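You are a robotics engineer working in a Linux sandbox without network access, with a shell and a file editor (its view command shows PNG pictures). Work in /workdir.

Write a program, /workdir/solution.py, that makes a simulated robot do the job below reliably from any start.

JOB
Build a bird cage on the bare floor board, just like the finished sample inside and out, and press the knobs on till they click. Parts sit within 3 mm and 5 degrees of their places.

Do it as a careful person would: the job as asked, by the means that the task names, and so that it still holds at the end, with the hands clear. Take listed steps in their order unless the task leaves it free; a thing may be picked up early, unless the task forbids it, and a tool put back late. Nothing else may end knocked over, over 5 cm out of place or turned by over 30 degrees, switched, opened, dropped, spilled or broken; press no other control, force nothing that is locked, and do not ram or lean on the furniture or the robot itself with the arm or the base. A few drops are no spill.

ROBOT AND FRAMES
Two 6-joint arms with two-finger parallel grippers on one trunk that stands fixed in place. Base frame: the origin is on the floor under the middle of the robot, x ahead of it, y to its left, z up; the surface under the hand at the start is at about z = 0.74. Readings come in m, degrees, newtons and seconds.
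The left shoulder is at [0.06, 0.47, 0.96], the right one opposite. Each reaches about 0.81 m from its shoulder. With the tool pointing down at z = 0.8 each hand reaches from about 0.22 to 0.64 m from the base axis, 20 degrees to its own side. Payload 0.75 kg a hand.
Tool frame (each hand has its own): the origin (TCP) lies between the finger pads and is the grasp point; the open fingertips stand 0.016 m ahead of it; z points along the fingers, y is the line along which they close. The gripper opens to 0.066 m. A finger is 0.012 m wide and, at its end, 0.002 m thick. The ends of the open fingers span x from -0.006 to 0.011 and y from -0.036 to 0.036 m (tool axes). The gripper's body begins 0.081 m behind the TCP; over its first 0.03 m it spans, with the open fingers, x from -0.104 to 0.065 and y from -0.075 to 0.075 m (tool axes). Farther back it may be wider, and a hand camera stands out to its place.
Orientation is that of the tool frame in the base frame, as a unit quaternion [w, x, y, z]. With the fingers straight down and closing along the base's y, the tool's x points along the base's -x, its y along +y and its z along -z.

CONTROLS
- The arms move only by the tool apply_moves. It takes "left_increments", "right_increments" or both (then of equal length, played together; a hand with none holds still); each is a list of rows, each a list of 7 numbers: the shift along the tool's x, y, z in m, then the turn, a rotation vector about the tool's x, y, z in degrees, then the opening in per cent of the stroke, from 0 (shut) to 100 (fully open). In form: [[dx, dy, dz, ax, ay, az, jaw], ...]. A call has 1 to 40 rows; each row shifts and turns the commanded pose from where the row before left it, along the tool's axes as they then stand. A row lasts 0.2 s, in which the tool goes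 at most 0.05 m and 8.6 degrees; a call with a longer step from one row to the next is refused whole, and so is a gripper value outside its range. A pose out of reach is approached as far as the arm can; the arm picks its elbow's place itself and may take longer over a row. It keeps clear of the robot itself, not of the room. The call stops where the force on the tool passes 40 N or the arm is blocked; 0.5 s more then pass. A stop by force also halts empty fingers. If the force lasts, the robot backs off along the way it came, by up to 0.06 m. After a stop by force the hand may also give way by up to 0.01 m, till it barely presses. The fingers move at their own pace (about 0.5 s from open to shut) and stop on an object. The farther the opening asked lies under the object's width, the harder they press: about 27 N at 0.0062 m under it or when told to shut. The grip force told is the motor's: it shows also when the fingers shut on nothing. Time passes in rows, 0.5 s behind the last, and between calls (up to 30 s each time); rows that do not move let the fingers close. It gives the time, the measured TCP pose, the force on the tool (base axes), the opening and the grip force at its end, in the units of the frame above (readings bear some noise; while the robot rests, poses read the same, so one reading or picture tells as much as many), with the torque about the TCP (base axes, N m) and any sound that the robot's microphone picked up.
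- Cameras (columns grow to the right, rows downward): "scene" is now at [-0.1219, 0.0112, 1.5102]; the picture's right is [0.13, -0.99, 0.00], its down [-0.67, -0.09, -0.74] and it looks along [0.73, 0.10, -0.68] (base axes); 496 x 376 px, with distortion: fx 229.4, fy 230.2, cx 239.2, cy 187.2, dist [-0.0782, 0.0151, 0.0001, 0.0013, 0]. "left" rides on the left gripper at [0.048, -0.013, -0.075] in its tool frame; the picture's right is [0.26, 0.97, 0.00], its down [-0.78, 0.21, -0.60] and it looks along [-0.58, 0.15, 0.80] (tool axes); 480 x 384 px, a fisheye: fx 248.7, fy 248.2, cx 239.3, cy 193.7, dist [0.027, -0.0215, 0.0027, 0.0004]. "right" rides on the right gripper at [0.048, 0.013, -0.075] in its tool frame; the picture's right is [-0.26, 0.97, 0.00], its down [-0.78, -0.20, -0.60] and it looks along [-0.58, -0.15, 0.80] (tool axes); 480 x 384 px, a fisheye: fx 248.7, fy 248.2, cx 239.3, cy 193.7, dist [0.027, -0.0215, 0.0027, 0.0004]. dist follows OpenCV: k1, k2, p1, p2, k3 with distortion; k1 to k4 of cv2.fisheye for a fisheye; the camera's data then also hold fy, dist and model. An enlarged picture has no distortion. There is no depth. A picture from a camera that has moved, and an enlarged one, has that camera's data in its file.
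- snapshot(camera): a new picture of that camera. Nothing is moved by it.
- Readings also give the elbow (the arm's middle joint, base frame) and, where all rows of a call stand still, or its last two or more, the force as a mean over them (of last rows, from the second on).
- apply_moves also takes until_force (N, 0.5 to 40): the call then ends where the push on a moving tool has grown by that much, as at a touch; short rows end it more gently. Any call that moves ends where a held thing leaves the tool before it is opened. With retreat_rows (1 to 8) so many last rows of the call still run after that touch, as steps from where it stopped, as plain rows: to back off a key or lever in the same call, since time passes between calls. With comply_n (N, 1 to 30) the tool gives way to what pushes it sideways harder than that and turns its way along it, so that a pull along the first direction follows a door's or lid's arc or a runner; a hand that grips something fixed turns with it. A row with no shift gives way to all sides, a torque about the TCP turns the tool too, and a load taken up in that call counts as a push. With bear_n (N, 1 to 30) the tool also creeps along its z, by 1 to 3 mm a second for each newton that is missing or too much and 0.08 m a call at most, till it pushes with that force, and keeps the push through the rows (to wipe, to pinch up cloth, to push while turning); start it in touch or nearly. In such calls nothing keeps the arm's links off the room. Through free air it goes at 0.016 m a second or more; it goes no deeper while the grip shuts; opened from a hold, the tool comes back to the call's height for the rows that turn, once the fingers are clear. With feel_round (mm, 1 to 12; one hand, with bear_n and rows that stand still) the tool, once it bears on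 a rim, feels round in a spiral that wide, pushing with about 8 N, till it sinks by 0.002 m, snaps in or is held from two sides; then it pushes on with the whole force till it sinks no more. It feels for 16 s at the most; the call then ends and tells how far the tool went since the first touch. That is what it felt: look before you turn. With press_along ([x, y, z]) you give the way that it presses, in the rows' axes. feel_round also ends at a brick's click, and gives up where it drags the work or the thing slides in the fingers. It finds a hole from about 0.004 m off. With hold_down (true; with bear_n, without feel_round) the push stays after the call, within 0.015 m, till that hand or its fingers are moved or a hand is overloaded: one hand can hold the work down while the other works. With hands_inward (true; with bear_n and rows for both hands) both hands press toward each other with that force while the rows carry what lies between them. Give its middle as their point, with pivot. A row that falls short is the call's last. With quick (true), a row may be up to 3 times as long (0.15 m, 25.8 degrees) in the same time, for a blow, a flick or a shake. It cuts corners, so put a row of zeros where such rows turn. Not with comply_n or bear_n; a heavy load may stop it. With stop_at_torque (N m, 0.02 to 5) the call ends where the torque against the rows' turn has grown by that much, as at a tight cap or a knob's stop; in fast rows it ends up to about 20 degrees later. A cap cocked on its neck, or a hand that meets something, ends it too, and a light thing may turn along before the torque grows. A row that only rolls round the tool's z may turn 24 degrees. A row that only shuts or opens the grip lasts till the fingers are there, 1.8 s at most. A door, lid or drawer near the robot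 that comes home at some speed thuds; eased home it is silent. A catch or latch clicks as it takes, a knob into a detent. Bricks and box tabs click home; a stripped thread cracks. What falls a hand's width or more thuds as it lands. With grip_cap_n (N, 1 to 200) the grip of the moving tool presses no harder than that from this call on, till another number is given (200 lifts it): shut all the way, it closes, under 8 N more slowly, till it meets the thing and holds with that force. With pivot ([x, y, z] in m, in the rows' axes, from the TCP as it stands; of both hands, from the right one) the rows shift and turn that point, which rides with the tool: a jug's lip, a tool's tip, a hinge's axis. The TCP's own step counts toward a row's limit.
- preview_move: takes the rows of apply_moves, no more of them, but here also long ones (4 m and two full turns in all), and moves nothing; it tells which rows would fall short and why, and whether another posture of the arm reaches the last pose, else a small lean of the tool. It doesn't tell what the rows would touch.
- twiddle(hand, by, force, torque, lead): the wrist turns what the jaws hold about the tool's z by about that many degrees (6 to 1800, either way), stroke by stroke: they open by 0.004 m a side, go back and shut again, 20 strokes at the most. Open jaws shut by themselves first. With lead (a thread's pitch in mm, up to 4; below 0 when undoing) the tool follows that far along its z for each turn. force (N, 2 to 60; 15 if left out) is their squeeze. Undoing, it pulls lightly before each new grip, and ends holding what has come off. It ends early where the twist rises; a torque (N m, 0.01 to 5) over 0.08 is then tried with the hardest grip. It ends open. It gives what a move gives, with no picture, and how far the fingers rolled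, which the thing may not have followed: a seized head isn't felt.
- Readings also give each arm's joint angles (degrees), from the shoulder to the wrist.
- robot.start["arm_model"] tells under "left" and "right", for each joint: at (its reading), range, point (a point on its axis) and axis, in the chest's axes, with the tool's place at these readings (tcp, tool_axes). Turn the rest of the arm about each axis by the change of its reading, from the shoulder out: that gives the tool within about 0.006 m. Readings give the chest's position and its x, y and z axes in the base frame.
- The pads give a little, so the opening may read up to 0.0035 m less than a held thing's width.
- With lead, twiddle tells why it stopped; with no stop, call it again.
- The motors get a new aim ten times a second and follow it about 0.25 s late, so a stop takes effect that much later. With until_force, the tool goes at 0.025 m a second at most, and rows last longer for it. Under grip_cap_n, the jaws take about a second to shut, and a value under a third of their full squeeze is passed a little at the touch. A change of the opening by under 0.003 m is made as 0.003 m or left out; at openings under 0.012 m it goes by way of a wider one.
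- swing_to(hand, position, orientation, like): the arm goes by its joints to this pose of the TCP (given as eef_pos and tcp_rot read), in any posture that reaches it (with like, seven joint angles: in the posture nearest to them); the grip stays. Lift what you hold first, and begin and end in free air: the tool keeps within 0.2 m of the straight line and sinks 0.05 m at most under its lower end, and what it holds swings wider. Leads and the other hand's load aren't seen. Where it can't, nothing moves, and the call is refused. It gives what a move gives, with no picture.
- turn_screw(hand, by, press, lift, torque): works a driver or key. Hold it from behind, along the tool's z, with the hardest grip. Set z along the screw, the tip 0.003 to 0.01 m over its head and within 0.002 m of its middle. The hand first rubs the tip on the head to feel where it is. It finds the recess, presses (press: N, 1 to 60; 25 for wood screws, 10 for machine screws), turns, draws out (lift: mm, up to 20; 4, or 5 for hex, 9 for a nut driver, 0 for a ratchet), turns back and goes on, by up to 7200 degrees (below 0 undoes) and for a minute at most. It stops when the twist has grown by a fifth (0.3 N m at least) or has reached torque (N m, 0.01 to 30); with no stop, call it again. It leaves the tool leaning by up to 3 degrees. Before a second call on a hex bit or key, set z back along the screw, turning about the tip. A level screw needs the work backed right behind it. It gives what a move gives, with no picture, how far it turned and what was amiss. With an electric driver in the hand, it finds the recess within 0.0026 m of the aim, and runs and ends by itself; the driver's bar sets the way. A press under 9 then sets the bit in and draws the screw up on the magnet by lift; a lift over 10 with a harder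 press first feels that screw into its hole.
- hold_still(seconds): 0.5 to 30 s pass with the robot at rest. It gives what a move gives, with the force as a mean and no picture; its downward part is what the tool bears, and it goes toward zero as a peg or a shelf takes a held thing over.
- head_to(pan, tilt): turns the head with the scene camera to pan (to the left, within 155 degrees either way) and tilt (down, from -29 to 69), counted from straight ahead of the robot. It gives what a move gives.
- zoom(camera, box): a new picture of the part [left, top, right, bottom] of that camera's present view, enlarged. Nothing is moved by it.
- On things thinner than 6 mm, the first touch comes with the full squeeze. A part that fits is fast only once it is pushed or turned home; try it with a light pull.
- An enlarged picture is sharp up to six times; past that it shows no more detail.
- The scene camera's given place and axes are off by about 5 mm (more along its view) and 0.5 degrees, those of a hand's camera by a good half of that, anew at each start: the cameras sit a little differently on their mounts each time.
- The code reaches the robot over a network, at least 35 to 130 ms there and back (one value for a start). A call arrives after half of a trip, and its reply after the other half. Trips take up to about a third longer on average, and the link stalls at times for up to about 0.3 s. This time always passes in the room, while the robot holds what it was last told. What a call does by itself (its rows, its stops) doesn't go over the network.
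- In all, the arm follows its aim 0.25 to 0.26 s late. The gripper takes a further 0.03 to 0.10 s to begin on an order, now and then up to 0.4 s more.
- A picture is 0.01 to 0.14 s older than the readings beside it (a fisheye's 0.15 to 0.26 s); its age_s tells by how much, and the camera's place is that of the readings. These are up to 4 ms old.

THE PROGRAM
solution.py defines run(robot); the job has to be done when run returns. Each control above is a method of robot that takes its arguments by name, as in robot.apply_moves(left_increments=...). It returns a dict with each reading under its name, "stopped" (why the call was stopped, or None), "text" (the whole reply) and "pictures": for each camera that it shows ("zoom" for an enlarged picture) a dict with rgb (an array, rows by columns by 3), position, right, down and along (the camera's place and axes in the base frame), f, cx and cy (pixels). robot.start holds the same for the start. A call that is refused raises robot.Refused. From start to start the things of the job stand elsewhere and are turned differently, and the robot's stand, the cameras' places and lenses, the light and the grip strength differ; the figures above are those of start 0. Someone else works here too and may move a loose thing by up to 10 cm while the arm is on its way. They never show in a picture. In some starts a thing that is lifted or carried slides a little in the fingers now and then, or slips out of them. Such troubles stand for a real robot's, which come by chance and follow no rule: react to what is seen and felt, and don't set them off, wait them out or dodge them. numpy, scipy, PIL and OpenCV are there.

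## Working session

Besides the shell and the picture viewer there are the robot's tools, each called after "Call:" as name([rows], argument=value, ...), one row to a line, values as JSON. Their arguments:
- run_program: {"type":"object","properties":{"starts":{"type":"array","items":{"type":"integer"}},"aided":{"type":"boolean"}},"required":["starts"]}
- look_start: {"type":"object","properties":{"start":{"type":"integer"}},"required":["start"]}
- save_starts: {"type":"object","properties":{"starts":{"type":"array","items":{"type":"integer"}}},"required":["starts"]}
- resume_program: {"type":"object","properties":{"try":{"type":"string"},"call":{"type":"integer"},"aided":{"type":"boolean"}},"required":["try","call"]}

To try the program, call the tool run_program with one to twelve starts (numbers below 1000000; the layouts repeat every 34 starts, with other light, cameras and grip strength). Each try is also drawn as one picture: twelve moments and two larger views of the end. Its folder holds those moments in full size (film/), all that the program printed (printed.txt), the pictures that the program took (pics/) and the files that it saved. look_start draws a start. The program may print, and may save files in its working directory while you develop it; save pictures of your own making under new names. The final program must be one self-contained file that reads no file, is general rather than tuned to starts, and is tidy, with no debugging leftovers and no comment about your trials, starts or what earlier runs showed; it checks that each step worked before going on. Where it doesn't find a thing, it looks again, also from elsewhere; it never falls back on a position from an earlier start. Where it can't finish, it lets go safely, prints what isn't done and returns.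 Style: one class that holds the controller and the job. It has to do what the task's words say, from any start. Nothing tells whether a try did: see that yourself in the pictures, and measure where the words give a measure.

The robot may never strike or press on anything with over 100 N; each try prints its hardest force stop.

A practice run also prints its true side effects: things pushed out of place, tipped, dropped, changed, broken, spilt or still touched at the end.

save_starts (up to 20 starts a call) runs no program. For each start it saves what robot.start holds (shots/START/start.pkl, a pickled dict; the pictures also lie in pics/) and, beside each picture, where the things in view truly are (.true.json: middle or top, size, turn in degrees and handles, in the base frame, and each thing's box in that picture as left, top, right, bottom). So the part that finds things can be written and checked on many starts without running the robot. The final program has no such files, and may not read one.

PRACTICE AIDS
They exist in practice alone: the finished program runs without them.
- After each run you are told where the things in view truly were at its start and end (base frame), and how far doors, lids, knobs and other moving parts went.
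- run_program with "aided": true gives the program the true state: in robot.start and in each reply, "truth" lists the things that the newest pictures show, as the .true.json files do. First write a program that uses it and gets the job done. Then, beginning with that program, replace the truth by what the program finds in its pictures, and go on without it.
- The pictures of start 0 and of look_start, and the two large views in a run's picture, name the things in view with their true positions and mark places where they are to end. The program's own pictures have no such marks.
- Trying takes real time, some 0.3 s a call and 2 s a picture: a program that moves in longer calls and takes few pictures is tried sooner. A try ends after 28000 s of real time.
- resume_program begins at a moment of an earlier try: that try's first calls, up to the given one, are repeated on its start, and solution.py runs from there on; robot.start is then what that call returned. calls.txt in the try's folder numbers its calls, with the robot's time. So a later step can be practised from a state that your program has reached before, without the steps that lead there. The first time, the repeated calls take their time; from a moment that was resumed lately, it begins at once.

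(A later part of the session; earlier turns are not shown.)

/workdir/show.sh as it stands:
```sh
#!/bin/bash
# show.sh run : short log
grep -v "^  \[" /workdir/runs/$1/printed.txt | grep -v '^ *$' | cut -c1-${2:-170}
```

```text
  [29@33] match right ok board:0.77/295 S:0.86/171 perch 1/S:0.68/41 all 0.74 strain 1.9 moved [ 0.15  0.64 -0.  ] [-0.   -0.    0.03] 0.4s
  [30@35] match right ok board:0.70/291 S:0.89/163 perch 1/S:0.00/0 all 0.76 strain 2.0 moved [-0.12 -0.04  0.  ] [ 0.    0.   -0.03] 0.3s
  [31@37] match right ok board:0.88/220 S:0.88/156 perch 1/S:0.54/23 all 0.75 strain 2.1 moved [-0.05 -0.04  0.  ] [ 0.    0.   -0.03] 0.5s
  [32@39] match right ok board:0.86/314 S:0.89/163 perch 1/S:0.67/40 all 0.74 strain 2.0 moved [-0.04 -0.03  0.  ] [ 0.  0. -0.] 0.5s

start 54: the program ran to its end; ended at 601 s after 357 calls; force stops 0; side effects: none; picture: runs/024_start54/film.png
truly, at the start (base frame, m): cage floor board middle [0.485, -0.044, 0.75], turned -3.0 degrees; cage post middle [0.39, -0.247, 0.84], turned -97.0 degrees; cage post middle [0.384, -0.297, 0.84], turned -97.0 degrees; cage post middle [0.378, -0.347, 0.84], turned -97.0 degrees; cage post middle [0.372, -0.396, 0.84], turned -97.0 degrees; short cage wall middle [0.449, 0.355, 0.822], turned -102.0 degrees; short cage wall middle [0.518, 0.34, 0.822], turned -102.0 degrees; cage door wall middle [0.586, 0.325, 0.822], turned -102.0 degrees; long cage wall middle [0.654, 0.31, 0.822], turned -102.0 degrees; bird perch middle [0.396, -0.198, 0.788], turned -97.0 degrees; seed cup middle [0.445, 0.151, 0.756], turned 100.0 degrees; cage roof middle [0.576, -0.423, 0.76], turned 3.0 degrees; corner knob middle [0.373, 0.347, 0.75], turned 104.0 degrees; corner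 knob middle [0.516, 0.109, 0.75], turned 168.0 degrees; corner knob middle [0.517, 0.194, 0.75], turned -8.0 degrees; corner knob middle [0.323, -0.015, 0.75], turned -164.0 degrees
truly, at the end (base frame, m): cage floor board middle [0.418, -0.035, 0.75], turned -175.0 degrees; cage post middle [0.532, -0.103, 0.84], turned 94.0 degrees; cage post middle [0.317, -0.121, 0.84], turned -83.0 degrees; cage post middle [0.521, 0.033, 0.84], turned 5.0 degrees; cage post middle [0.305, 0.014, 0.84], turned 5.0 degrees; short cage wall middle [0.449, 0.355, 0.822], turned -102.0 degrees; short cage wall middle [0.518, 0.34, 0.822], turned -102.0 degrees; cage door wall middle [0.586, 0.325, 0.822], turned -102.0 degrees; long cage wall middle [0.654, 0.31, 0.822], turned -102.0 degrees; bird perch middle [0.464, -0.041, 0.788], turned 5.0 degrees; seed cup middle [0.368, -0.049, 0.762], turned 14.0 degrees; cage roof middle [0.576, -0.423, 0.76], turned 3.0 degrees; corner knob middle [0.373, 0.347, 0.75], turned 104.0 degrees; corner knob middle [0.373, 0.222, 0.75], turned -91.0 degrees; corner knob middle [0.517, 0.194, 0.75], turned -8.0 degrees; corner knob middle [0.533, -0.248, 0.75], turned -76.0 degrees
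 line 2390, in traced
    try: step(*a)
         ~~~~^^^^
  File "solution.py", line 2250, in next_step
    plan = self.leaning_post()
  File "solution.py", line 2203, in leaning_post
    how = handling("post", 8, 20, 0, [(0, 0, PEG_TOP - 8)], heading(off) + np.array((-120, -90, -60, 60, 90, 120)),
                   range(0, 76, 15), leaning(20, 80), lift=5)
  File "solution.py", line 852, in handling
    for point, upright, azimuth, tilt, roll in itertools.product(points, uprights, azimuths, tilts, (0, 180)):
                                               ~~~~~~~~~~~~~~~~~^^^^^^^^^^^^^^^^^^^^^^^^^^^^^^^^^^^^^^^^^^^^^
TypeError: 'int' object is not iterable
END 6 clicked 0 fails 1 cpu 124

start 57: the program ran to its end; ended at 1465 s after 834 calls; force stops 0; side effects: none; picture: runs/024_start57/film.png
truly, at the start (base frame, m): cage floor board middle [0.555, 0.064, 0.75], turned 87.0 degrees; cage post middle [0.383, -0.224, 0.84], turned -83.0 degrees; cage post middle [0.389, -0.274, 0.84], turned -83.0 degrees; cage post middle [0.396, -0.323, 0.84], turned -83.0 degrees; cage post middle [0.402, -0.373, 0.84], turned -83.0 degrees; short cage wall middle [0.423, 0.388, 0.822], turned -86.0 degrees; short cage wall middle [0.492, 0.393, 0.822], turned -86.0 degrees; cage door wall middle [0.562, 0.398, 0.822], turned -86.0 degrees; long cage wall middle [0.632, 0.404, 0.822], turned -86.0 degrees; bird perch middle [0.376, -0.175, 0.788], turned -83.0 degrees; seed cup middle [0.409, 0.028, 0.756], turned 42.0 degrees; cage roof middle [0.605, -0.247, 0.76], turned -25.0 degrees; corner knob middle [0.381, 0.213, 0.75], turned -174.0 degrees; corner knob middle [0.384, 0.147, 0.75], turned -134.0 degrees; corner knob middle [0.32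, 0.184, 0.75], turned 89.0 degrees; corner knob middle [0.361, 0.091, 0.75], turned 87.0 degrees
truly, at the end (base frame, m): cage floor board middle [0.39, 0.031, 0.75], turned 92.0 degrees; cage post middle [0.31, 0.137, 0.84], turned 92.0 degrees; cage post middle [0.453, -0.075, 0.84], turned -89.0 degrees; cage post middle [0.317, -0.079, 0.84], turned -88.0 degrees; cage post middle [0.445, 0.141, 0.841], turned 92.0 degrees; short cage wall middle [0.385, -0.077, 0.834], turned 2.0 degrees; short cage wall middle [0.378, 0.139, 0.834], turned 2.0 degrees; cage door wall middle [0.449, 0.033, 0.834], turned -88.0 degrees; long cage wall middle [0.313, 0.03, 0.834], turned -88.0 degrees; bird perch middle [0.382, -0.014, 0.788], turned -88.0 degrees; seed cup middle [0.379, 0.084, 0.762], turned -61.0 degrees; cage roof middle [0.381, 0.031, 0.931], turned 92.0 degrees; corner knob middle [0.445, 0.141, 0.932], turned 51.0 degrees; corner knob middle [0.31, 0.137, 0.932], turned 163.0 degrees; corner knob middle [0.317, -0.079, 0.932], turned -166.0 degrees; corner knob middle [0.453, -0.075, 0.932], turned 43.0 degrees
64@812] match scene+left+right ok knob 4:0.68/238 board:0.65/97 perch 1/postR:0.70/76 all 0.72 strain 1.8 moved [-0.03 -0.02  0.21] [-0.36  0.09 -0.06] 0.5s
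   plug off -7.5 [-0.14 -0.48  8.44] [ 0.07 -0.34 -0.22] tool [-0.17  0.16 -0.62]
  [165@818] match scene+left+right ok knob 4:0.92/273 board:0.72/87 perch 1/postR:0.70/67 all 0.72 strain 6.3 moved [0.04 0.06 2.11] [ 0.12 -0.14  0.01] 0.5s
== @821 press knob 4
  [166@826] match scene+left ok knob 4:0.98/146 board:0.60/119 perch 1/postR:0.82/25 all 0.76 strain 2.6 moved [ 0.06 -0.07 -0.04] [ 0.12  0.14 -0.05] 0.3s
  TEXT 830 heard: snap
   press 22 [ 1.72 -1.21  0.32] [-2.5, 2.1, 18.6]
The cage is built.
END 15 clicked 4 fails 1 cpu 173

start 58: the program ran to its end; ended at 1248 s after 838 calls; force stops 0; side effects: none; picture: runs/024_start58/film.png
truly, at the start (base frame, m): cage floor board middle [0.501, -0.005, 0.75], turned 179.0 degrees; cage post middle [0.345, -0.202, 0.84], turned -90.0 degrees; cage post middle [0.345, -0.252, 0.84], turned -90.0 degrees; cage post middle [0.345, -0.302, 0.84], turned -90.0 degrees; cage post middle [0.345, -0.352, 0.84], turned -90.0 degrees; short cage wall middle [0.417, 0.343, 0.822], turned -77.0 degrees; short cage wall middle [0.485, 0.359, 0.822], turned -77.0 degrees; cage door wall middle [0.554, 0.375, 0.822], turned -77.0 degrees; long cage wall middle [0.622, 0.39, 0.822], turned -77.0 degrees; bird perch middle [0.345, -0.152, 0.788], turned -90.0 degrees; seed cup middle [0.329, 0.053, 0.756], turned -162.0 degrees; cage roof middle [0.594, -0.416, 0.76], turned -78.0 degrees; corner knob middle [0.46, 0.15, 0.75], turned 121.0 degrees; corner knob middle [0.582, 0.204, 0.75], turned -133.0 degrees; corner knob middle [0.348, 0.188, 0.75], turned 119.0 degrees; corner knob middle [0.519, -0.15, 0.75], turned 61.0 degrees
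truly, at the end (base frame, m): cage floor board middle [0.42, 0.061, 0.75], turned 180.0 degrees; cage post middle [0.528, 0.12, 0.841], turned -90.0 degrees; cage post middle [0.527, -0.016, 0.84], turned 89.0 degrees; cage post middle [0.311, -0.016, 0.84], turned -89.0 degrees; cage post middle [0.312, 0.12, 0.84], turned -90.0 degrees; short cage wall middle [0.528, 0.052, 0.834], turned 89.0 degrees; short cage wall middle [0.312, 0.052, 0.834], turned -90.0 degrees; cage door wall middle [0.42, 0.12, 0.834], turned 0.0 degrees; long cage wall middle [0.419, -0.016, 0.834], turned 0.0 degrees; bird perch middle [0.465, 0.052, 0.788], turned 180.0 degrees; seed cup middle [0.368, 0.052, 0.762], turned -156.0 degrees; cage roof middle [0.42, 0.052, 0.931], turned 0.0 degrees; corner knob middle [0.527, -0.016, 0.932], turned 80.0 degrees; corner knob middle [0.529, 0.12, 0.932], turned 101.0 degrees; corner knob middle [0.312, 0.12, 0.932], turned -178.0 degrees; corner knob middle [0.311, -0.016, 0.932], turned -111.0 degrees
0.5s
  [186@817] match scene+left+right ok knob 4:0.64/257 board:0.82/14 perch 1/postR:0.83/69 all 0.74 strain 3.6 moved [ 0.1   0.19 -0.03] [ 0.54 -0.12 -0.03] 0.5s
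   plug off -6.9 [-1.33  1.27  8.94] [0.02 0.64 0.06] tool [0.84 0.81 0.06]
  [187@823] match scene+left+right ok knob 4:0.93/281 board:0.93/40 perch 1/postR:0.57/134 all 0.77 strain 6.5 moved [ 0.37 -0.4   1.82] [ 0.37 -0.01 -0.07] 0.5s
== @826 press knob 4
  [188@831] match scene+left ok knob 4:0.97/115 board:0.84/34 perch 1/postR:0.78/90 all 0.81 strain 3.0 moved [0.17 0.22 0.05] [0.01 0.26 0.04] 0.3s
  TEXT 834 heard: snap
   press 22 [-0.56  0.17 -0.87] [3.7, -3.2, 18.1]
The cage is built.
END 15 clicked 4 fails 3 cpu 186

start 59: the program ran to its end; ended at 925 s after 628 calls; force stops 3, the hardest at 55 N; side effects: none; picture: runs/024_start59/film.png
truly, at the start (base frame, m): cage floor board middle [0.63, 0.111, 0.75], turned -94.0 degrees; cage post middle [0.47, -0.112, 0.84], turned -90.0 degrees; cage post middle [0.469, -0.162, 0.84], turned -90.0 degrees; cage post middle [0.469, -0.212, 0.84], turned -90.0 degrees; cage post middle [0.469, -0.262, 0.84], turned -90.0 degrees; short cage wall middle [0.486, 0.366, 0.822], turned -63.0 degrees; short cage wall middle [0.548, 0.398, 0.822], turned -63.0 degrees; cage door wall middle [0.61, 0.43, 0.822], turned -63.0 degrees; long cage wall middle [0.672, 0.462, 0.822], turned -63.0 degrees; bird perch middle [0.47, -0.062, 0.788], turned -90.0 degrees; seed cup middle [0.419, 0.042, 0.756], turned 80.0 degrees; cage roof middle [0.685, -0.259, 0.76], turned 95.0 degrees; corner knob middle [0.46, 0.181, 0.75], turned -170.0 degrees; corner knob middle [0.478, 0.126, 0.75], turned 159.0 degrees; corner knob middle [0.366, 0.298, 0.75], turned -26.0 degrees; corner knob middle [0.385, -0.165, 0.75], turned 24.0 degrees
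truly, at the end (base frame, m): cage floor board middle [0.431, 0.121, 0.75], turned -91.0 degrees; cage post middle [0.373, 0.229, 0.84], turned -91.0 degrees; cage post middle [0.509, 0.228, 0.84], turned 0.0 degrees; cage post middle [0.37, 0.013, 0.84], turned -90.0 degrees; cage post middle [0.506, 0.012, 0.84], turned -91.0 degrees; short cage wall middle [0.42, 0.297, 0.842], turned -49.0 degrees; short cage wall middle [0.441, 0.228, 0.834], turned -1.0 degrees; cage door wall middle [0.528, 0.391, 0.83], turned -49.0 degrees; long cage wall middle [0.507, 0.12, 0.834], turned -91.0 degrees; bird perch middle [0.44, 0.166, 0.788], turned -91.0 degrees; seed cup middle [0.439, 0.069, 0.762], turned -75.0 degrees; cage roof middle [0.685, -0.259, 0.76], turned 95.0 degrees; corner knob middle [0.342, 0.192, 0.75], turned 89.0 degrees; corner knob middle [0.128, 0.135, 0.056], turned -89.0 degrees; corner knob middle [0.385, -0.165, 0.75], turned 24.0 degrees; wall stand middle [0.492, 0.36, 0.766], turned -49.0 degrees
.py", line 1469, in review
    self.gather()
    ~~~~~~~~~~~^^
  File "solution.py", line 1478, in gather
    self.look_for_missing(views, [self.table_view(-0.5, 0.55)])
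    ~~~~~~~~~~~~~~~~~~~~~^^^^^^^^^^^^^^^^^^^^^^^^^^^^^^^^^^^^^^
  File "solution.py", line 1441, in look_for_missing
    self.find(lead, views if lead.kind in ("knob", "cup") else [*whole, *views])
    ~~~~~~~~~^^^^^^^^^^^^^^^^^^^^^^^^^^^^^^^^^^^^^^^^^^^^^^^^^^^^^^^^^^^^^^^^^^^
  File "solution.py", line 1383, in find
    starts = about(2, self.chance.uniform(0, 360, 20000)) @ RESTS[lead.kind]
                                                            ~~~~~^^^^^^^^^^^
KeyError: 'short wall'
END 8 clicked 0 fails 4 cpu 154

start 60: the program ran to its end; ended at 1645 s after 1098 calls; force stops 0; side effects: none; picture: runs/024_start60/film.png
truly, at the start (base frame, m): cage floor board middle [0.559, 0.026, 0.75], turned -90.0 degrees; cage post middle [0.405, -0.198, 0.84], turned -88.0 degrees; cage post middle [0.407, -0.248, 0.84], turned -88.0 degrees; cage post middle [0.408, -0.298, 0.84], turned -88.0 degrees; cage post middle [0.41, -0.348, 0.84], turned -88.0 degrees; short cage wall middle [0.444, 0.371, 0.822], turned -98.0 degrees; short cage wall middle [0.513, 0.361, 0.822], turned -98.0 degrees; cage door wall middle [0.583, 0.351, 0.822], turned -98.0 degrees; long cage wall middle [0.652, 0.341, 0.822], turned -98.0 degrees; bird perch middle [0.403, -0.148, 0.788], turned -88.0 degrees; seed cup middle [0.337, -0.006, 0.756], turned -138.0 degrees; cage roof middle [0.62, -0.315, 0.76], turned 58.0 degrees; corner knob middle [0.496, 0.199, 0.75], turned -175.0 degrees; corner knob middle [0.694, 0.173, 0.75], turned 38.0 degrees; corner knob middle [0.427, 0.092, 0.75], turned 92.0 degrees; corner knob middle [0.377, 0.092, 0.75], turned -32.0 degrees
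truly, at the end (base frame, m): cage floor board middle [0.397, 0.031, 0.75], turned -105.0 degrees; cage post middle [0.369, 0.151, 0.84], turned 75.0 degrees; cage post middle [0.311, -0.058, 0.84], turned 164.0 degrees; cage post middle [0.443, -0.093, 0.84], turned -15.0 degrees; cage post middle [0.5, 0.115, 0.84], turned -106.0 degrees; short cage wall middle [0.377, -0.075, 0.834], turned -15.0 degrees; short cage wall middle [0.434, 0.133, 0.834], turned -15.0 degrees; cage door wall middle [0.34, 0.047, 0.834], turned -105.0 degrees; long cage wall middle [0.471, 0.011, 0.834], turned 75.0 degrees; bird perch middle [0.418, 0.072, 0.788], turned 75.0 degrees; seed cup middle [0.392, -0.022, 0.762], turned -42.0 degrees; cage roof middle [0.406, 0.029, 0.93], turned 75.0 degrees; corner knob middle [0.5, 0.115, 0.932], turned 63.0 degrees; corner knob middle [0.443, -0.093, 0.932], turned 21.0 degrees; corner knob middle [0.311, -0.058, 0.932], turned -27.0 degrees; corner knob middle [0.369, 0.151, 0.932], turned 43.0 degrees
  0.09] 0.3s
  [246@1077] match left+right ok knob 3:0.80/189 board:0.84/61 perch 1/postR:0.36/42 all 0.57 strain 2.9 moved [0.   0.02 0.34] [-0.22 -0.25  0.16] 0.4s
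   plug off -8.3 [-0.32 -0.7   7.62] [-0.11 -0.22  0.12] tool [-0.61 -0.11 -1.41]
  [247@1082] match left+right ok knob 3:0.88/240 board:0.83/81 perch 1/postR:0.60/83 all 0.54 strain 3.8 moved [0.15 0.09 1.6 ] [-0.21 -0.01  0.04] 0.4s
== @1085 press knob 3
  [248@1090] match scene+right ok knob 3:0.97/151 board:0.47/90 perch 1/postR:0.79/21 all 0.79 strain 3.1 moved [-0.21 -0.46  0.13] [ 0.    0.21 -0.25] 0.3s
  TEXT 1094 heard: snap
   press 22 [2.2 1.5 0.1] [3.9, 3.3, 19.3]
The cage is built.
END 15 clicked 4 fails 7 cpu 251

start 61: the program ran to its end; ended at 1091 s after 752 calls; force stops 0; side effects: none; picture: runs/024_start61/film.png
truly, at the start (base frame, m): cage floor board middle [0.53, 0.007, 0.75], turned -175.0 degrees; cage post middle [0.368, -0.277, 0.84], turned -95.0 degrees; cage post middle [0.364, -0.327, 0.84], turned -95.0 degrees; cage post middle [0.36, -0.377, 0.84], turned -95.0 degrees; cage post middle [0.356, -0.426, 0.84], turned -95.0 degrees; short cage wall middle [0.408, 0.335, 0.822], turned -91.0 degrees; short cage wall middle [0.478, 0.334, 0.822], turned -91.0 degrees; cage door wall middle [0.548, 0.334, 0.822], turned -91.0 degrees; long cage wall middle [0.618, 0.333, 0.822], turned -91.0 degrees; bird perch middle [0.372, -0.227, 0.788], turned -95.0 degrees; seed cup middle [0.347, -0.105, 0.756], turned 47.0 degrees; cage roof middle [0.608, -0.32, 0.76], turned -86.0 degrees; corner knob middle [0.282, 0.311, 0.75], turned 176.0 degrees; corner knob middle [0.535, 0.199, 0.75], turned -26.0 degrees; corner knob middle [0.389, 0.175, 0.75], turned -90.0 degrees; corner knob middle [0.279, -0.296, 0.75], turned -19.0 degrees
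truly, at the end (base frame, m): cage floor board middle [0.377, 0.039, 0.75], turned 180.0 degrees; cage post middle [0.485, -0.038, 0.84], turned -1.0 degrees; cage post middle [0.269, -0.037, 0.84], turned -90.0 degrees; cage post middle [0.269, 0.099, 0.84], turned 0.0 degrees; cage post middle [0.485, 0.097, 0.84], turned -90.0 degrees; short cage wall middle [0.485, 0.03, 0.834], turned 90.0 degrees; short cage wall middle [0.269, 0.031, 0.834], turned -90.0 degrees; cage door wall middle [0.377, 0.098, 0.834], turned 0.0 degrees; long cage wall middle [0.377, -0.038, 0.834], turned 0.0 degrees; bird perch middle [0.422, 0.03, 0.788], turned -1.0 degrees; seed cup middle [0.325, 0.031, 0.762], turned 130.0 degrees; cage roof middle [0.377, 0.03, 0.93], turned 0.0 degrees; corner knob middle [0.269, -0.037, 0.932], turned -152.0 degrees; corner knob middle [0.269, 0.099, 0.932], turned 118.0 degrees; corner knob middle [0.485, 0.097, 0.932], turned 49.0 degrees; corner knob middle [0.485, -0.038, 0.932], turned -80.0 degrees
 [175@730] match scene+left+right ok knob 2:0.75/250 board:0.00/0 perch 1/postR:0.85/50 all 0.73 strain 3.9 moved [ 0.14 -0.05 -0.08] [-0.09  0.12  0.05] 0.4s
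   plug off -7.4 [ 0.31 -0.61  8.55] [ 0.11  0.06 -0.04] tool [-0.71 -0.14 -0.44]
  [176@736] match scene+left+right ok knob 2:0.91/277 board:0.00/0 perch 1/postR:0.80/62 all 0.78 strain 4.8 moved [-0.65 -0.4   1.99] [-0.44 -0.02  0.22] 0.5s
== @739 press knob 2
  [177@744] match scene+left ok knob 2:0.98/146 board:0.86/32 perch 1/postR:0.72/72 all 0.81 strain 4.1 moved [-0.05  0.13 -0.1 ] [0.38 0.1  0.08] 0.4s
  TEXT 748 heard: snap
   press 22 [ 0.72 -0.3  -0.46] [2.5, -2.6, 15.7]
The cage is built.
END 15 clicked 4 fails 0 cpu 160

start 62: the program ran to its end; ended at 1251 s after 886 calls; force stops 0; side effects: none; picture: runs/024_start62/film.png
truly, at the start (base frame, m): cage floor board middle [0.583, 0.078, 0.75], turned -66.0 degrees; cage post middle [0.481, -0.241, 0.84], turned -95.0 degrees; cage post middle [0.477, -0.291, 0.84], turned -95.0 degrees; cage post middle [0.473, -0.341, 0.84], turned -95.0 degrees; cage post middle [0.469, -0.391, 0.84], turned -95.0 degrees; short cage wall middle [0.438, 0.383, 0.822], turned -87.0 degrees; short cage wall middle [0.508, 0.386, 0.822], turned -87.0 degrees; cage door wall middle [0.578, 0.389, 0.822], turned -87.0 degrees; long cage wall middle [0.648, 0.393, 0.822], turned -87.0 degrees; bird perch middle [0.486, -0.191, 0.788], turned -95.0 degrees; seed cup middle [0.423, -0.117, 0.756], turned -10.0 degrees; cage roof middle [0.701, -0.297, 0.76], turned 63.0 degrees; corner knob middle [0.416, 0.169, 0.75], turned 119.0 degrees; corner knob middle [0.385, 0.355, 0.75], turned -113.0 degrees; corner knob middle [0.499, -0.106, 0.75], turned 168.0 degrees; corner knob middle [0.394, 0.264, 0.75], turned -156.0 degrees
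truly, at the end (base frame, m): cage floor board middle [0.474, -0.007, 0.75], turned -30.0 degrees; cage post middle [0.351, -0.003, 0.84], turned -30.0 degrees; cage post middle [0.537, -0.112, 0.84], turned -30.0 degrees; cage post middle [0.42, 0.114, 0.84], turned -120.0 degrees; cage post middle [0.606, 0.005, 0.84], turned -120.0 degrees; short cage wall middle [0.385, 0.056, 0.834], turned 59.0 degrees; short cage wall middle [0.572, -0.054, 0.834], turned -121.0 degrees; cage door wall middle [0.444, -0.058, 0.834], turned -30.0 degrees; long cage wall middle [0.513, 0.059, 0.834], turned -30.0 degrees; bird perch middle [0.44, 0.023, 0.788], turned -30.0 degrees; seed cup middle [0.524, -0.025, 0.762], turned 155.0 degrees; cage roof middle [0.478, 0.001, 0.93], turned 149.0 degrees; corner knob middle [0.42, 0.114, 0.932], turned 55.0 degrees; corner knob middle [0.351, -0.003, 0.932], turned -141.0 degrees; corner knob middle [0.537, -0.112, 0.932], turned -48.0 degrees; corner knob middle [0.606, 0.005, 0.932], turned 115.0 degrees
4s
  [197@863] match left+right ok knob 4:0.45/263 board:0.00/1 perch 1/postR:0.00/0 all 0.48 strain 2.9 moved [ 0.11 -0.2   0.  ] [-0.26 -0.09 -0.04] 0.4s
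   plug off -8.6 [-0.14  0.14  7.38] [-0.3   0.09  0.08] tool [ 0.26 -0.07 -1.61]
  [198@869] match scene+left+right ok knob 4:0.77/293 board:0.86/107 perch 1/postR:0.71/42 all 0.71 strain 4.7 moved [ 0.55 -0.36  1.99] [-0.25 -0.01  0.14] 0.7s
== @872 press knob 4
  [199@877] match scene+left ok knob 4:0.97/142 board:0.89/289 perch 1/postR:0.82/82 all 0.85 strain 2.4 moved [0.07 0.01 0.05] [ 0.29  0.23 -0.04] 0.5s
  TEXT 882 heard: snap
   press 22 [-0.16 -0.16  0.25] [1.7, -2.7, 20.4]
The cage is built.
END 15 clicked 4 fails 1 cpu 189

start 63: the program did not end by itself; ended at 83 s after 42 calls; force stops 0; side effects: none; picture: runs/024_start63/film.png
truly, at the start (base frame, m): cage floor board middle [0.579, 0.041, 0.75], turned 90.0 degrees; cage post middle [0.435, -0.259, 0.84], turned -89.0 degrees; cage post middle [0.436, -0.309, 0.84], turned -89.0 degrees; cage post middle [0.437, -0.359, 0.84], turned -89.0 degrees; cage post middle [0.438, -0.409, 0.84], turned -89.0 degrees; short cage wall middle [0.494, 0.269, 0.822], turned -84.0 degrees; short cage wall middle [0.564, 0.277, 0.822], turned -84.0 degrees; cage door wall middle [0.633, 0.285, 0.822], turned -84.0 degrees; long cage wall middle [0.703, 0.293, 0.822], turned -84.0 degrees; bird perch middle [0.434, -0.209, 0.788], turned -89.0 degrees; seed cup middle [0.532, -0.129, 0.756], turned -106.0 degrees; cage roof middle [0.705, -0.318, 0.76], turned -78.0 degrees; corner knob middle [0.437, 0.165, 0.75], turned -169.0 degrees; corner knob middle [0.396, 0.28, 0.75], turned -129.0 degrees; corner knob middle [0.403, -0.019, 0.75], turned 168.0 degrees; corner knob middle [0.362, -0.393, 0.75], turned 4.0 degrees
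truly, at the end (base frame, m): cage floor board middle [0.579, 0.041, 0.75], turned 90.0 degrees; cage post middle [0.435, -0.259, 0.84], turned -89.0 degrees; cage post middle [0.436, -0.309, 0.84], turned -89.0 degrees; cage post middle [0.437, -0.359, 0.84], turned -89.0 degrees; cage post middle [0.438, -0.409, 0.84], turned -89.0 degrees; short cage wall middle [0.494, 0.269, 0.822], turned -84.0 degrees; short cage wall middle [0.564, 0.277, 0.822], turned -84.0 degrees; cage door wall middle [0.633, 0.285, 0.822], turned -84.0 degrees; long cage wall middle [0.703, 0.293, 0.822], turned -84.0 degrees; bird perch middle [0.434, -0.209, 0.788], turned -89.0 degrees; seed cup middle [0.532, -0.129, 0.756], turned -106.0 degrees; cage roof middle [0.705, -0.318, 0.76], turned -78.0 degrees; corner knob middle [0.437, 0.165, 0.75], turned -169.0 degrees; corner knob middle [0.396, 0.28, 0.75], turned -129.0 degrees; corner knob middle [0.403, -0.019, 0.75], turned 168.0 degrees; corner knob middle [0.362, -0.393, 0.75], turned 4.0 degrees
] match scene ok wallR:0.77/213 short wall 1/wallR:0.90/283 short wall 2/wallR:0.86/201 all 0.88 strain 0.7 moved [-1.68 -0.75  0.  ] [ 0.    0.   -0.13] 0.1s
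  [11@12] best_of scene roof n=4 worth 93.22 at [ 712.41 -316.01  760.5 ] -78 0.1s
  [12@13] match scene ok roof:0.95/396 all 0.93 strain 0.4 moved [-2.19 -0.64  0.  ] [ 0.    0.   -0.36] 0.0s
  [13@13] best_of scene cup n=4 worth 24.00 at [ 537.44 -128.21  756.  ] -83 0.1s
  [14@14] match scene ok cup:0.74/130 all 0.71 strain 0.2 moved [-0.7   0.03  0.  ] [ 0.    0.   -0.65] 0.0s
  [15@14] best_of scene knob 1 n=32 worth 7.33 at [407.89 -19.34 750.5 ] 168 0.6s
  [16@15] match scene ok knob 1:0.93/41 all 0.80 strain 0.3 moved [-0.94  0.52  0.  ] [-0.    0.   -0.15] 0.0s
  [17@15] best_of scene knob 2 n=32 worth 6.76 at [399.41 280.77 750.5 ] -128 0.7s
  [18@16] match scene ok knob 2:0.93/38 all 0.79 strain 0.3 moved [-0.34 -0.61  0.  ] [ 0.   -0.   -0.27] 0.0s
  [19@16] best_of scene knob 3 n=32 worth 6.76 at [442.29 166.71 750.5 ] -143 0.7s
  [20@17] match scene ok knob 3:0.93/39 all 0.80 strain 0.5 moved [-1.58 -0.31  0.  ] [-0.    0.    1.07] 0.0s
  [21@17] best_of scene knob 4 n=0 worth 0.00 at [  0.    0.  750.5] 0 0.0s
  [22@17] best_of scene knob 4 n=32 worth 8.85 at [ 368.18 -394.51  750.5 ] 4 0.7s
  [23@18] match scene ok knob 4:0.95/71 all 0.86 strain 0.1 moved [0.13 0.21 0.  ] [0.   0.   0.28] 0.0s
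  [24@20] match left ok board:0.88/266 S:0.77/99 perch 1/S:0.00/0 all 0.73 strain 2.1 moved [ 0.13  0.25 -0.  ] [-0.    0.   -0.03] 0.5s
  [25@22] match left ok board:0.85/352 S:0.82/147 perch 1/S:0.53/40 all 0.73 strain 1.5 moved [ 0.19  0.04 -0.  ] [-0.    0.   -0.09] 0.3s
  [26@24] match left ok board:0.76/273 S:0.73/133 perch 1/S:0.61/41 all 0.75 strain 2.3 moved [-0.12  0.01 -0.  ] [-0.    0.    0.04] 0.4s
  [27@26] match left ok board:0.72/284 S:0.81/122 perch 1/S:0.71/35 all 0.74 strain 2.0 moved [ 0.17 -0.13  0.  ] [ 0.   -0.   -0.01] 0.4s
  [28@32] match right ok board:0.69/269 S:0.87/148 perch 1/S:0.40/45 all 0.73 strain 2.0 moved [-0.58 -0.6  -0.  ] [-0.    0.   -0.03] 0.5s
  [29@34] match right ok board:0.77/297 S:0.74/43 perch 1/S:0.33/3 all 0.73 strain 2.2 moved [-0.34 -0.15 -0.  ] [-0.    0.   -0.11] 0.4s
  [30@36] match right ok board:0.78/256 S:0.90/135 perch 1/S:0.55/53 all 0.73 strain 2.6 moved [-0.15  0.21  0.  ] [-0.   -0.   -0.04] 0.4s
  [31@38] match right ok board:0.86/341 S:0.89/152 perch 1/S:0.61/35 all 0.77 strain 3.4 moved [ 0.04 -0.09  0.  ] [-0.    0.   -0.01] 0.3s

start 66: the program ran to its end; ended at 1292 s after 877 calls; force stops 0; side effects: none; picture: runs/024_start66/film.png
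truly, at the start (base frame, m): cage floor board middle [0.49, -0.024, 0.75], turned -91.0 degrees; cage post middle [0.389, -0.276, 0.84], turned -96.0 degrees; cage post middle [0.384, -0.326, 0.84], turned -96.0 degrees; cage post middle [0.378, -0.376, 0.84], turned -96.0 degrees; cage post middle [0.373, -0.425, 0.84], turned -96.0 degrees; short cage wall middle [0.4, 0.318, 0.822], turned -76.0 degrees; short cage wall middle [0.468, 0.335, 0.822], turned -76.0 degrees; cage door wall middle [0.536, 0.352, 0.822], turned -76.0 degrees; long cage wall middle [0.603, 0.369, 0.822], turned -76.0 degrees; bird perch middle [0.394, -0.226, 0.788], turned -96.0 degrees; seed cup middle [0.34, -0.104, 0.756], turned -83.0 degrees; cage roof middle [0.597, -0.46, 0.76], turned 84.0 degrees; corner knob middle [0.35, -0.005, 0.75], turned 116.0 degrees; corner knob middle [0.478, 0.14, 0.75], turned 22.0 degrees; corner knob middle [0.383, 0.155, 0.75], turned -64.0 degrees; corner knob middle [0.634, 0.155, 0.75], turned 3.0 degrees
truly, at the end (base frame, m): cage floor board middle [0.371, -0.025, 0.75], turned -91.0 degrees; cage post middle [0.449, 0.082, 0.84], turned 89.0 degrees; cage post middle [0.31, -0.132, 0.84], turned -91.0 degrees; cage post middle [0.447, -0.134, 0.841], turned 89.0 degrees; cage post middle [0.313, 0.084, 0.841], turned -1.0 degrees; short cage wall middle [0.381, 0.083, 0.834], turned -1.0 degrees; short cage wall middle [0.379, -0.133, 0.834], turned -1.0 degrees; cage door wall middle [0.312, -0.024, 0.834], turned -91.0 degrees; long cage wall middle [0.448, -0.026, 0.834], turned -91.0 degrees; bird perch middle [0.38, 0.019, 0.788], turned -91.0 degrees; seed cup middle [0.378, -0.078, 0.762], turned -109.0 degrees; cage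 roof middle [0.379, -0.026, 0.931], turned 89.0 degrees; corner knob middle [0.31, -0.132, 0.932], turned -166.0 degrees; corner knob middle [0.449, 0.082, 0.932], turned 79.0 degrees; corner knob middle [0.313, 0.084, 0.932], turned -139.0 degrees; corner knob middle [0.447, -0.135, 0.932], turned 165.0 degrees
s
  [202@856] match left+right ok knob 4:0.71/223 board:0.00/0 perch 1/postR:0.77/113 all 0.64 strain 3.0 moved [-0.05 -0.03 -0.12] [0.28 0.52 0.01] 0.3s
   plug off -6.4 [-0.04 -0.55  9.46] [-0.07  0.65 -0.28] tool [-0.39 -0.26  0.53]
  [203@862] match scene+left+right ok knob 4:0.94/256 board:0.43/4 perch 1/postR:0.75/139 all 0.68 strain 4.6 moved [ 0.33 -0.22  1.87] [-0.18 -0.09  0.14] 0.4s
== @865 press knob 4
  [204@870] match scene+right ok knob 4:0.97/148 board:0.54/131 perch 1/postR:0.58/16 all 0.77 strain 2.0 moved [ 0.17 -0.01  0.02] [-0.06  0.24  0.06] 0.3s
  TEXT 873 heard: snap
   press 22 [ 1.61  1.43 -0.39] [3.6, 4.0, 20.4]
The cage is built.
END 15 clicked 4 fails 3 cpu 207
```

```bash
cd /workdir; ls runs/024_start43; tail -3 runs/024_start43/calls.txt | cut -c1-200; tail -c 300 runs/024_start43/printed.txt; dmesg 2>/dev/null | tail -5; free -m; cat sim_out.txt | tail -n +11 | cut -c1-260
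```

```text
calls.txt
ck004.pkl
ck028.pkl
ck040.pkl
film
film.png
pics
printed.txt
solution.py
v001.jpg
v002.jpg
v003.jpg
v004.jpg
v005.jpg
v006.jpg
v007.jpg
v008.jpg
v009.jpg
v010.jpg
v011.jpg
v012.jpg
v013.jpg
v014.jpg
v015.jpg
v016.jpg
v017.jpg
v018.jpg
v019.jpg
v020.jpg
v021.jpg
v022.jpg
v023.jpg
v024.jpg
v025.jpg
v026.jpg
v027.jpg
v028.jpg
v029.jpg
v030.jpg
v031.jpg
v032.jpg
41 85.7 s zoom
42 85.8 s zoom
43 85.9 s zoom
1   0.  ] [ 0.    0.   -0.06] 0.4s
  [31@37] match right ok board:0.87/194 S:0.81/155 perch 1/S:0.53/12 all 0.74 strain 2.1 moved [0.05 0.01 0.  ] [0.   0.   0.03] 0.4s
  [32@39] match right ok board:0.72/297 S:0.91/110 perch 1/S:0.61/38 all 0.67 strain 2.4 moved [0.07 0.12 0.  ] [ 0. -0. -0.] 0.5s
               total        used        free      shared  buff/cache   available
Mem:            3984         384        2765          13        1085        3600
Swap:              0           0           0
10 15 (0.50,0.08,-40) 103s HbL3.5 PbR7.9 PbR15.7 HbL1.6 PbR14.7 HbL1.8 HbL2.6 cupR4.4 p2L2.9 nv perch1R1.2 p4R0.6 p5R3.9 p3R0.1 s1L0.2 door3L0.4 ~ s2L3.2 s2R0.0 s2R1.0 ~ long4L7.3 long4R0.0 ~ long4R5.7 long4L0.0 long4L2.1 > roofR3.2 roofR1.5 k2R2.7 k3R2.8 k1L3
11 15 (0.36,0.05,75) 48s > cupL0.8 > k3R3.7 > k2R4.2 PbL0.1 cupL1.2 p2R0.1 perch1R0.1 p4R0.3 p3R0.5 p5R1.2 s2L0.0 long4L0.1 s1L0.7 door3L0.8 roofR0.4 k2R2.4 k1L2.5 k3R2.5 k4L2.5 | 
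12 15 (0.40,-0.03,-105) 49s HbL5.5 > k4R3.4 PbL13.2 PbR9.0 PbR0.6 cupR1.3 p2R0.4 p4R0.2 perch1R0.7 p5R0.1 p3R0.2 s2L0.2 door3L0.5 s1L2.2 ~ long4L2.4 long4R0.0 long4R0.2 roofR0.3 k4R2.6 k1L2.9 k2L3.7 > k3L2.3 k3L2.5 | 
13 15 (0.38,0.08,-90) 46s > k2L2.6 > k3L2.7 PbR1.3 cupR2.1 p3R0.2 perch1L3.6 p2L3.0 p4R0.5 p5R0.1 nv door3L0.1 s2L0.1 long4L0.4 s1L1.1 roofR0.4 k2L2.4 k4R2.5 k3L2.6 > k1L8.0 k1L3.1 | 
14 15 (0.36,-0.00,-105) 46s > k4L2.5 PbR1.2 > k3L2.8 > cupL3.5 cupL2.5 p2R0.4 p4R0.2 perch1R1.1 p5R0.1 p3R0.2 s2L0.1 door3L0.2 long4L1.2 s1L1.3 roofR0.1 k4L2.4 k2L2.5 k3L3.0 k1L3.3 | 
15 15 (0.40,0.03,75) 71s > cupL1.4 > k1L3.1 PbL2.6 > k4L3.6 cupL1.2 p2R0.3 p4R0.2 perch1R0.1 p3R0.1 p5R0.9 s1L0.1 long4L0.4 s2L1.1 door3L1.6 roofR0.3 k4L2.4 k1L3.0 k2L3.1 > k3L3.5 k3L4.4 | 
16 15 (0.38,-0.00,75) 68s PbL0.6 > k3R2.2 > k2L2.3 > k4L3.2 cupR2.4 p2R0.4 p4R0.2 perch1R0.1 p5R0.1 p3R0.3 s2L0.1 s1L1.5 door3L1.5 ~ long4L2.2 long4R0.0 long4R0.0 roofR0.2 k3R2.4 k4L2.4 k2L2.5 k1L3.0 | 
17 15 (0.40,0.05,75) 58s > cupL1.3 > k2R2.6 PbL0.3 > k3R5.7 cupL1.7 p2R0.8 perch1R0.2 p4R0.2 p3R0.1 p5R1.8 s2L0.1 long4L0.3 s1L0.9 door3L1.3 roofR0.4 k1L2.4 k2R2.5 k3R2.6 k4R3.1 | 
18 15 (0.40,0.00,75) 48s > k2R2.6 PbL4.4 PbL0.1 cupR2.7 p2R0.7 p4R0.1 perch1R0.1 p5R0.1 p3R0.4 long4L0.3 s2L0.3 s1L1.5 door3L1.7 roofR0.2 k2R2.5 k4L2.6 k3L2.6 k1L2.6 | 
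19 15 (0.38,0.00,180) 302s > cupR1.0 > k4L2.1 > k1L2.5 PbR0.2 cupR1.2 p2R0.2 p4R0.2 perch1R0.1 nv p5R0.7 p3R0.2 nv door3L0.2 s1L0.2 s2L1.3 long4L2.2 roofR0.1 k4L2.4 k1L2.5 k3L2.6 k2R2.7 | 
20 15 (0.44,-0.00,-30) 326s > k4L2.6 HbR1.8 PbR2.5 > k2L3.7 cupL2.7 p2R0.4 p3R0.2 p5R0.4 perch1R0.1 p4R0.1 s2L0.3 door3L1.0 ~ s1L2.5 s1R0.0 s1R0.1 ~ long4L7.4 long4R0.0 ~ long4R3.4 long4L0.0 long4L0.7 roofR0.5 k2L2.6 k1L2.7 k3L3.0 k4L3.6 | 
21 15 (0.38,0.07,165) 198s > k2L2.3 > k1R2.4 PbL0.2 > k3R2.5 cupR2.3 p2R0.8 p5R0.4 p3R0.2 nv perch1R0.4 p4R0.3 s2L0.1 long4L0.4 door3L0.1 s1L1.4 roofR0.5 k3R2.4 k2L2.4 k1R3.3 k4R4.6 | 
22 15 (0.38,0.03,90) 168s > cupR1.3 > k2L2.4 PbL1.0 cupR2.4 p2R0.3 p4R0.2 perch1R0.1 p3R0.2 p5R1.4 s2L0.1 door3L0.7 s1L2.5 ~ long4L2.5 long4R0.0 long4R0.0 roofR0.9 k1L2.5 k2L2.5 k3L3.5 k4R3.6 | 
23 15 (0.40,0.02,75) 105s > cupL1.3 > k2L2.9 > k4L3.1 PbL0.4 > k3L3.4 cupL1.2 p2R0.3 p4R0.2 nv perch1R0.1 p3R0.1 p5R0.9 s2L0.1 long4L0.9 s1L1.1 door3L1.6 roofR0.4 k3L2.4 k2L2.5 k4L2.9 > k1L3.9 k1L2.6 | 
24 15 (0.42,0.05,180) 106s > cupL1.0 > k1L3.4 PbR0.3 > k2L4.8 cupL1.2 p2L1.2 p4R0.3 p3R0.2 perch1R0.8 p5R0.3 s2L0.1 door3L0.2 long4L1.3 s1L1.3 roofR0.5 k1L2.5 k2L2.7 k3L3.0 k4R3.4 | 
25 15 (0.44,0.13,-94) 79s > cupL1.3 > k1L4.6 HbL8.9 shoved > k2L5.1 cupL1.2 perch1L3.0 p2L1.4 p5R0.5 p4R0.2 ~ p3R1.7 p3L0.0 p3L0.1 s1L0.0 door3L0.1 s2L0.8 long4L0.9 roofR2.9 k4R2.5 k2L3.9 k1L3.5 > k3L4.4 k3L2.4 | 
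26 15 (0.40,0.05,-105) 83s > cupR1.2 > k4L2.2 > k3L2.7 PbR3.5 cupR1.8 perch1L3.6 p3R0.2 p2R0.7 p4R1.7 p5R0.1 s2L0.1 door3L0.2 s1L0.9 ~ long4L2.5 long4R0.0 long4R0.3 roofR0.4 k4L2.4 k3L2.5 > k1L3.7 k1L2.5 > k2L7.9 k2L2.8 | 
27 15 (0.38,0.02,165) 80s PbL0.9 cupR1.9 p2R0.4 p4R0.2 perch1R0.1 p5R0.1 p3R0.2 s2L0.1 door3L0.2 long4L0.8 s1L2.0 roofR0.4 k4R2.6 k2L3.2 > k1L2.0 k1L2.4 > k3L3.4 k3L2.6 | 
28 15 (0.50,0.00,-30) 101s > k3R3.4 HbL6.2 PbR2.8 cupR3.7 p5R0.3 p4R1.3 p2R0.3 perch1R0.3 p3R0.1 s1L0.7 door3L1.2 long4L2.7 ~ s2L2.6 s2R0.0 s2R0.4 roofR1.2 k3R2.6 k4L2.9 k1L2.9 k2L3.6 | 
29 15 (0.44,-0.02,90) 98s > cupR1.4 HbL1.8 > k3R3.1 PbL0.8 cupR2.5 p2R0.3 p4R0.2 perch1R0.0 p3R0.1 p5R2.1 s2L0.4 door3L1.7 ~ s1L2.3 s1R0.0 s1R0.0 ~ long4L2.4 long4R0.0 long4R0.1 roofR0.8 k3R2.5 k4R2.5 k2L2.5 > k1L3.6 k1L2.6 | 
30 15 (0.44,0.00,135) 75s > k1L2.2 PbR0.9 cupR2.2 p2R0.4 nv p5R0.2 p3R0.4 perch1R0.1 nv p4R0.1 s1L0.3 door3L0.4 long4L0.6 ~ s2L2.6 s2R0.0 s2R0.2 roofR0.3 k1L2.5 k4R2.8 k3R3.2 k2L3.5 | 
31 15 (0.38,0.05,-15) 66s PbR3.2 cupL2.2 p2R0.3 perch1R0.1 p4R0.2 p5R0.8 p3R0.2 s2L0.1 long4L0.1 door3L0.6 s1L1.5 roofR0.3 k4R2.4 k1L2.5 k3R3.2 > k2R3.4 k2R2.6 | 
32 15 (0.38,-0.02,-90) 90s > cupR0.9 > k1L2.8 PbR0.2 cupR1.3 p2R0.4 p4R0.3 p5R0.0 nv perch1R0.2 p3R0.2 s1L0.2 door3L0.4 long4L1.1 ~ s2L2.3 s2R0.0 s2R0.0 roofR0.1 k1L2.5 k2L3.5 > k3L3.6 k3L2.6 > k4L5.4 k4L3.7 | 
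```

```bash
cd /workdir && ./show.sh 024_start59 | grep -v "plug off\|corners\|jaws" | head -80
```

```text
== @43 t=77 aside cup left cost 1.2 tilt 0 to [427.38 529.12 740.  ]
the cup isn't where it was
== @53 t=107 aside cup left cost 1.9 tilt 30 to [431.21 531.07 740.  ]
== @70 t=150 pull board left cost 9.0 tilt 45 width 30 to [439.94 137.67] -93
== @90 t=195 pull board left cost 5.8 tilt 30 width 30 to [442.85 124.5 ] -95
  TEXT 96 heard: thud
== @108 [52] fallen knob 3 not found
== @108 t=236 pull board left cost 0.9 tilt 10 width 55 to [440. 125.] -90
== @128 [59] fallen knob 3 not found
== @128 t=270 aside knob 4 left cost 3.8 tilt 0 to [415.73 365.62 750.5 ]
== @145 t=299 fit cup left cost 1.3 tilt 0 to [439.92  75.26 748.  ]
== @176 t=345 fit perch 1/postR left cost 2.4 tilt 45 to [440.27 172.06 760.  ]
== @218 t=402 fit post 2/postR left cost 1.3 tilt 60 to [373.02 235.59 760.  ]
== @254 t=452 fit post 5/postR right cost 0.5 tilt 45 to [507.37  18.76 760.  ]
== @291 t=499 fit post 4/postR right cost 0.2 tilt 15 to [370.85  19.61 760.  ]
== @328 t=540 pass post 3/postR right cost 1.6 tilt 60 to [482.79 -69.51 895.07]
== @354 t=590 fit post 3/postR left cost 0.0 tilt 46 to [508.6  234.59 760.  ]
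   leans [ 0.3  -0.48 -0.56  0.13 -0.8  -0.05  0.36 -0.31]
== @383 t=615 fit short wall 1/wallR left cost 0.0 tilt 0 to [440.59 235.01 760.  ]
  STOP 390 apply_moves stopped in row 7 (left hand): the held thing left the tool; the commanded pose is now the measured one
the short wall 1 of the wall rack has slipped out of the fingers
== @407 [116] fallen short wall 1/wallR not found
== @407 [116] fallen knob 3 not found
   leans [ 0.21 -0.36 -0.66  0.21 -0.73 -0.14  0.4  -0.24]
== @414 t=667 fit long wall 4/wallR left cost 0.8 tilt 40 to [508.02 126.61 760.  ]
   leans [-0.07 -0.59 -0.8   0.34 -0.54 -0.48  0.55 -0.3 ]
== @517 t=769 fit short wall 2/wallR left cost 0.0 tilt 0 to [440.89 235.06 760.  ]
== @586 [159] fallen short wall 1/wallR not found
   leans [-0.04 -0.41 -0.81  0.09 -0.49 -0.51  0.67 -0.1 ]
== @592 t=864 fit door wall 3/wallR left cost 0.0 tilt 0 to [372.15 127.69 760.  ]
the door wall 3 of the wall rack isn't where it was
== @604 [167] fallen short wall 1/wallR [515.16 431.66 822.48] up [-0.   -0.05 -1.  ]
== @613 [170] fallen door wall 3/wallR [537.65 398.74 822.37] up [-0.    0.05  1.  ]
== @613 t=901 pull wallR left cost 9.7 tilt 30 width 16 to [540.45 394.83] -56
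  STOP 615 apply_moves stopped in row 15 (left hand): the force on the tool passed its limit at 55 N (the readings are from after the stop); the commanded pose is now the
  STOP 617 apply_moves stopped in row 3 (left hand): the force on the tool passed its limit at 51 N (the readings are from after the stop); the commanded pose is now the 
  STOP 619 apply_moves stopped in row 3 (left hand): the force on the tool passed its limit at 46 N (the readings are from after the stop); the commanded pose is now the 
the left arm doesn't get to its goal
Traceback (most recent call last):
  File "solution.py", line 2445, in run
    try: d.build()
         ~~~~~~~^^
  File "solution.py", line 2323, in build
    if not (self.attempt(self.review) and self.attempt(self.next_step)):
            ~~~~~~~~~~~~^^^^^^^^^^^^^
  File "solution.py", line 2392, in attempt
    return super().attempt(traced, *a)
           ~~~~~~~~~~~~~~~^^^^^^^^^^^^
  File "solution.py", line 2295, in attempt
    step(*arguments)
    ~~~~^^^^^^^^^^^^
  File "solution.py", line 2390, in traced
    try: step(*a)
         ~~~~^^^^
  File "solution.py", line 2413, in review
    super().review()
    ~~~~~~~~~~~~~~^^
  File "solution.py", line 1469, in review
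    self.gather()
    ~~~~~~~~~~~^^
  File "solution.py", line 1478, in gather
    self.look_for_missing(views, [self.table_view(-0.5, 0.55)])
    ~~~~~~~~~~~~~~~~~~~~~^^^^^^^^^^^^^^^^^^^^^^^^^^^^^^^^^^^^^^
  File "solution.py", line 1441, in look_for_missing
    self.find(lead, views if lead.kind in ("knob", "cup") else [*whole, *views])
    ~~~~~~~~~^^^^^^^^^^^^^^^^^^^^^^^^^^^^^^^^^^^^^^^^^^^^^^^^^^^^^^^^^^^^^^^^^^^
  File "solution.py", line 1383, in find
    starts = about(2, self.chance.uniform(0, 360, 20000)) @ RESTS[lead.kind]
                                                            ~~~~~^^^^^^^^^^^
KeyError: 'short wall'
END 8 clicked 0 fails 4 cpu 154
```

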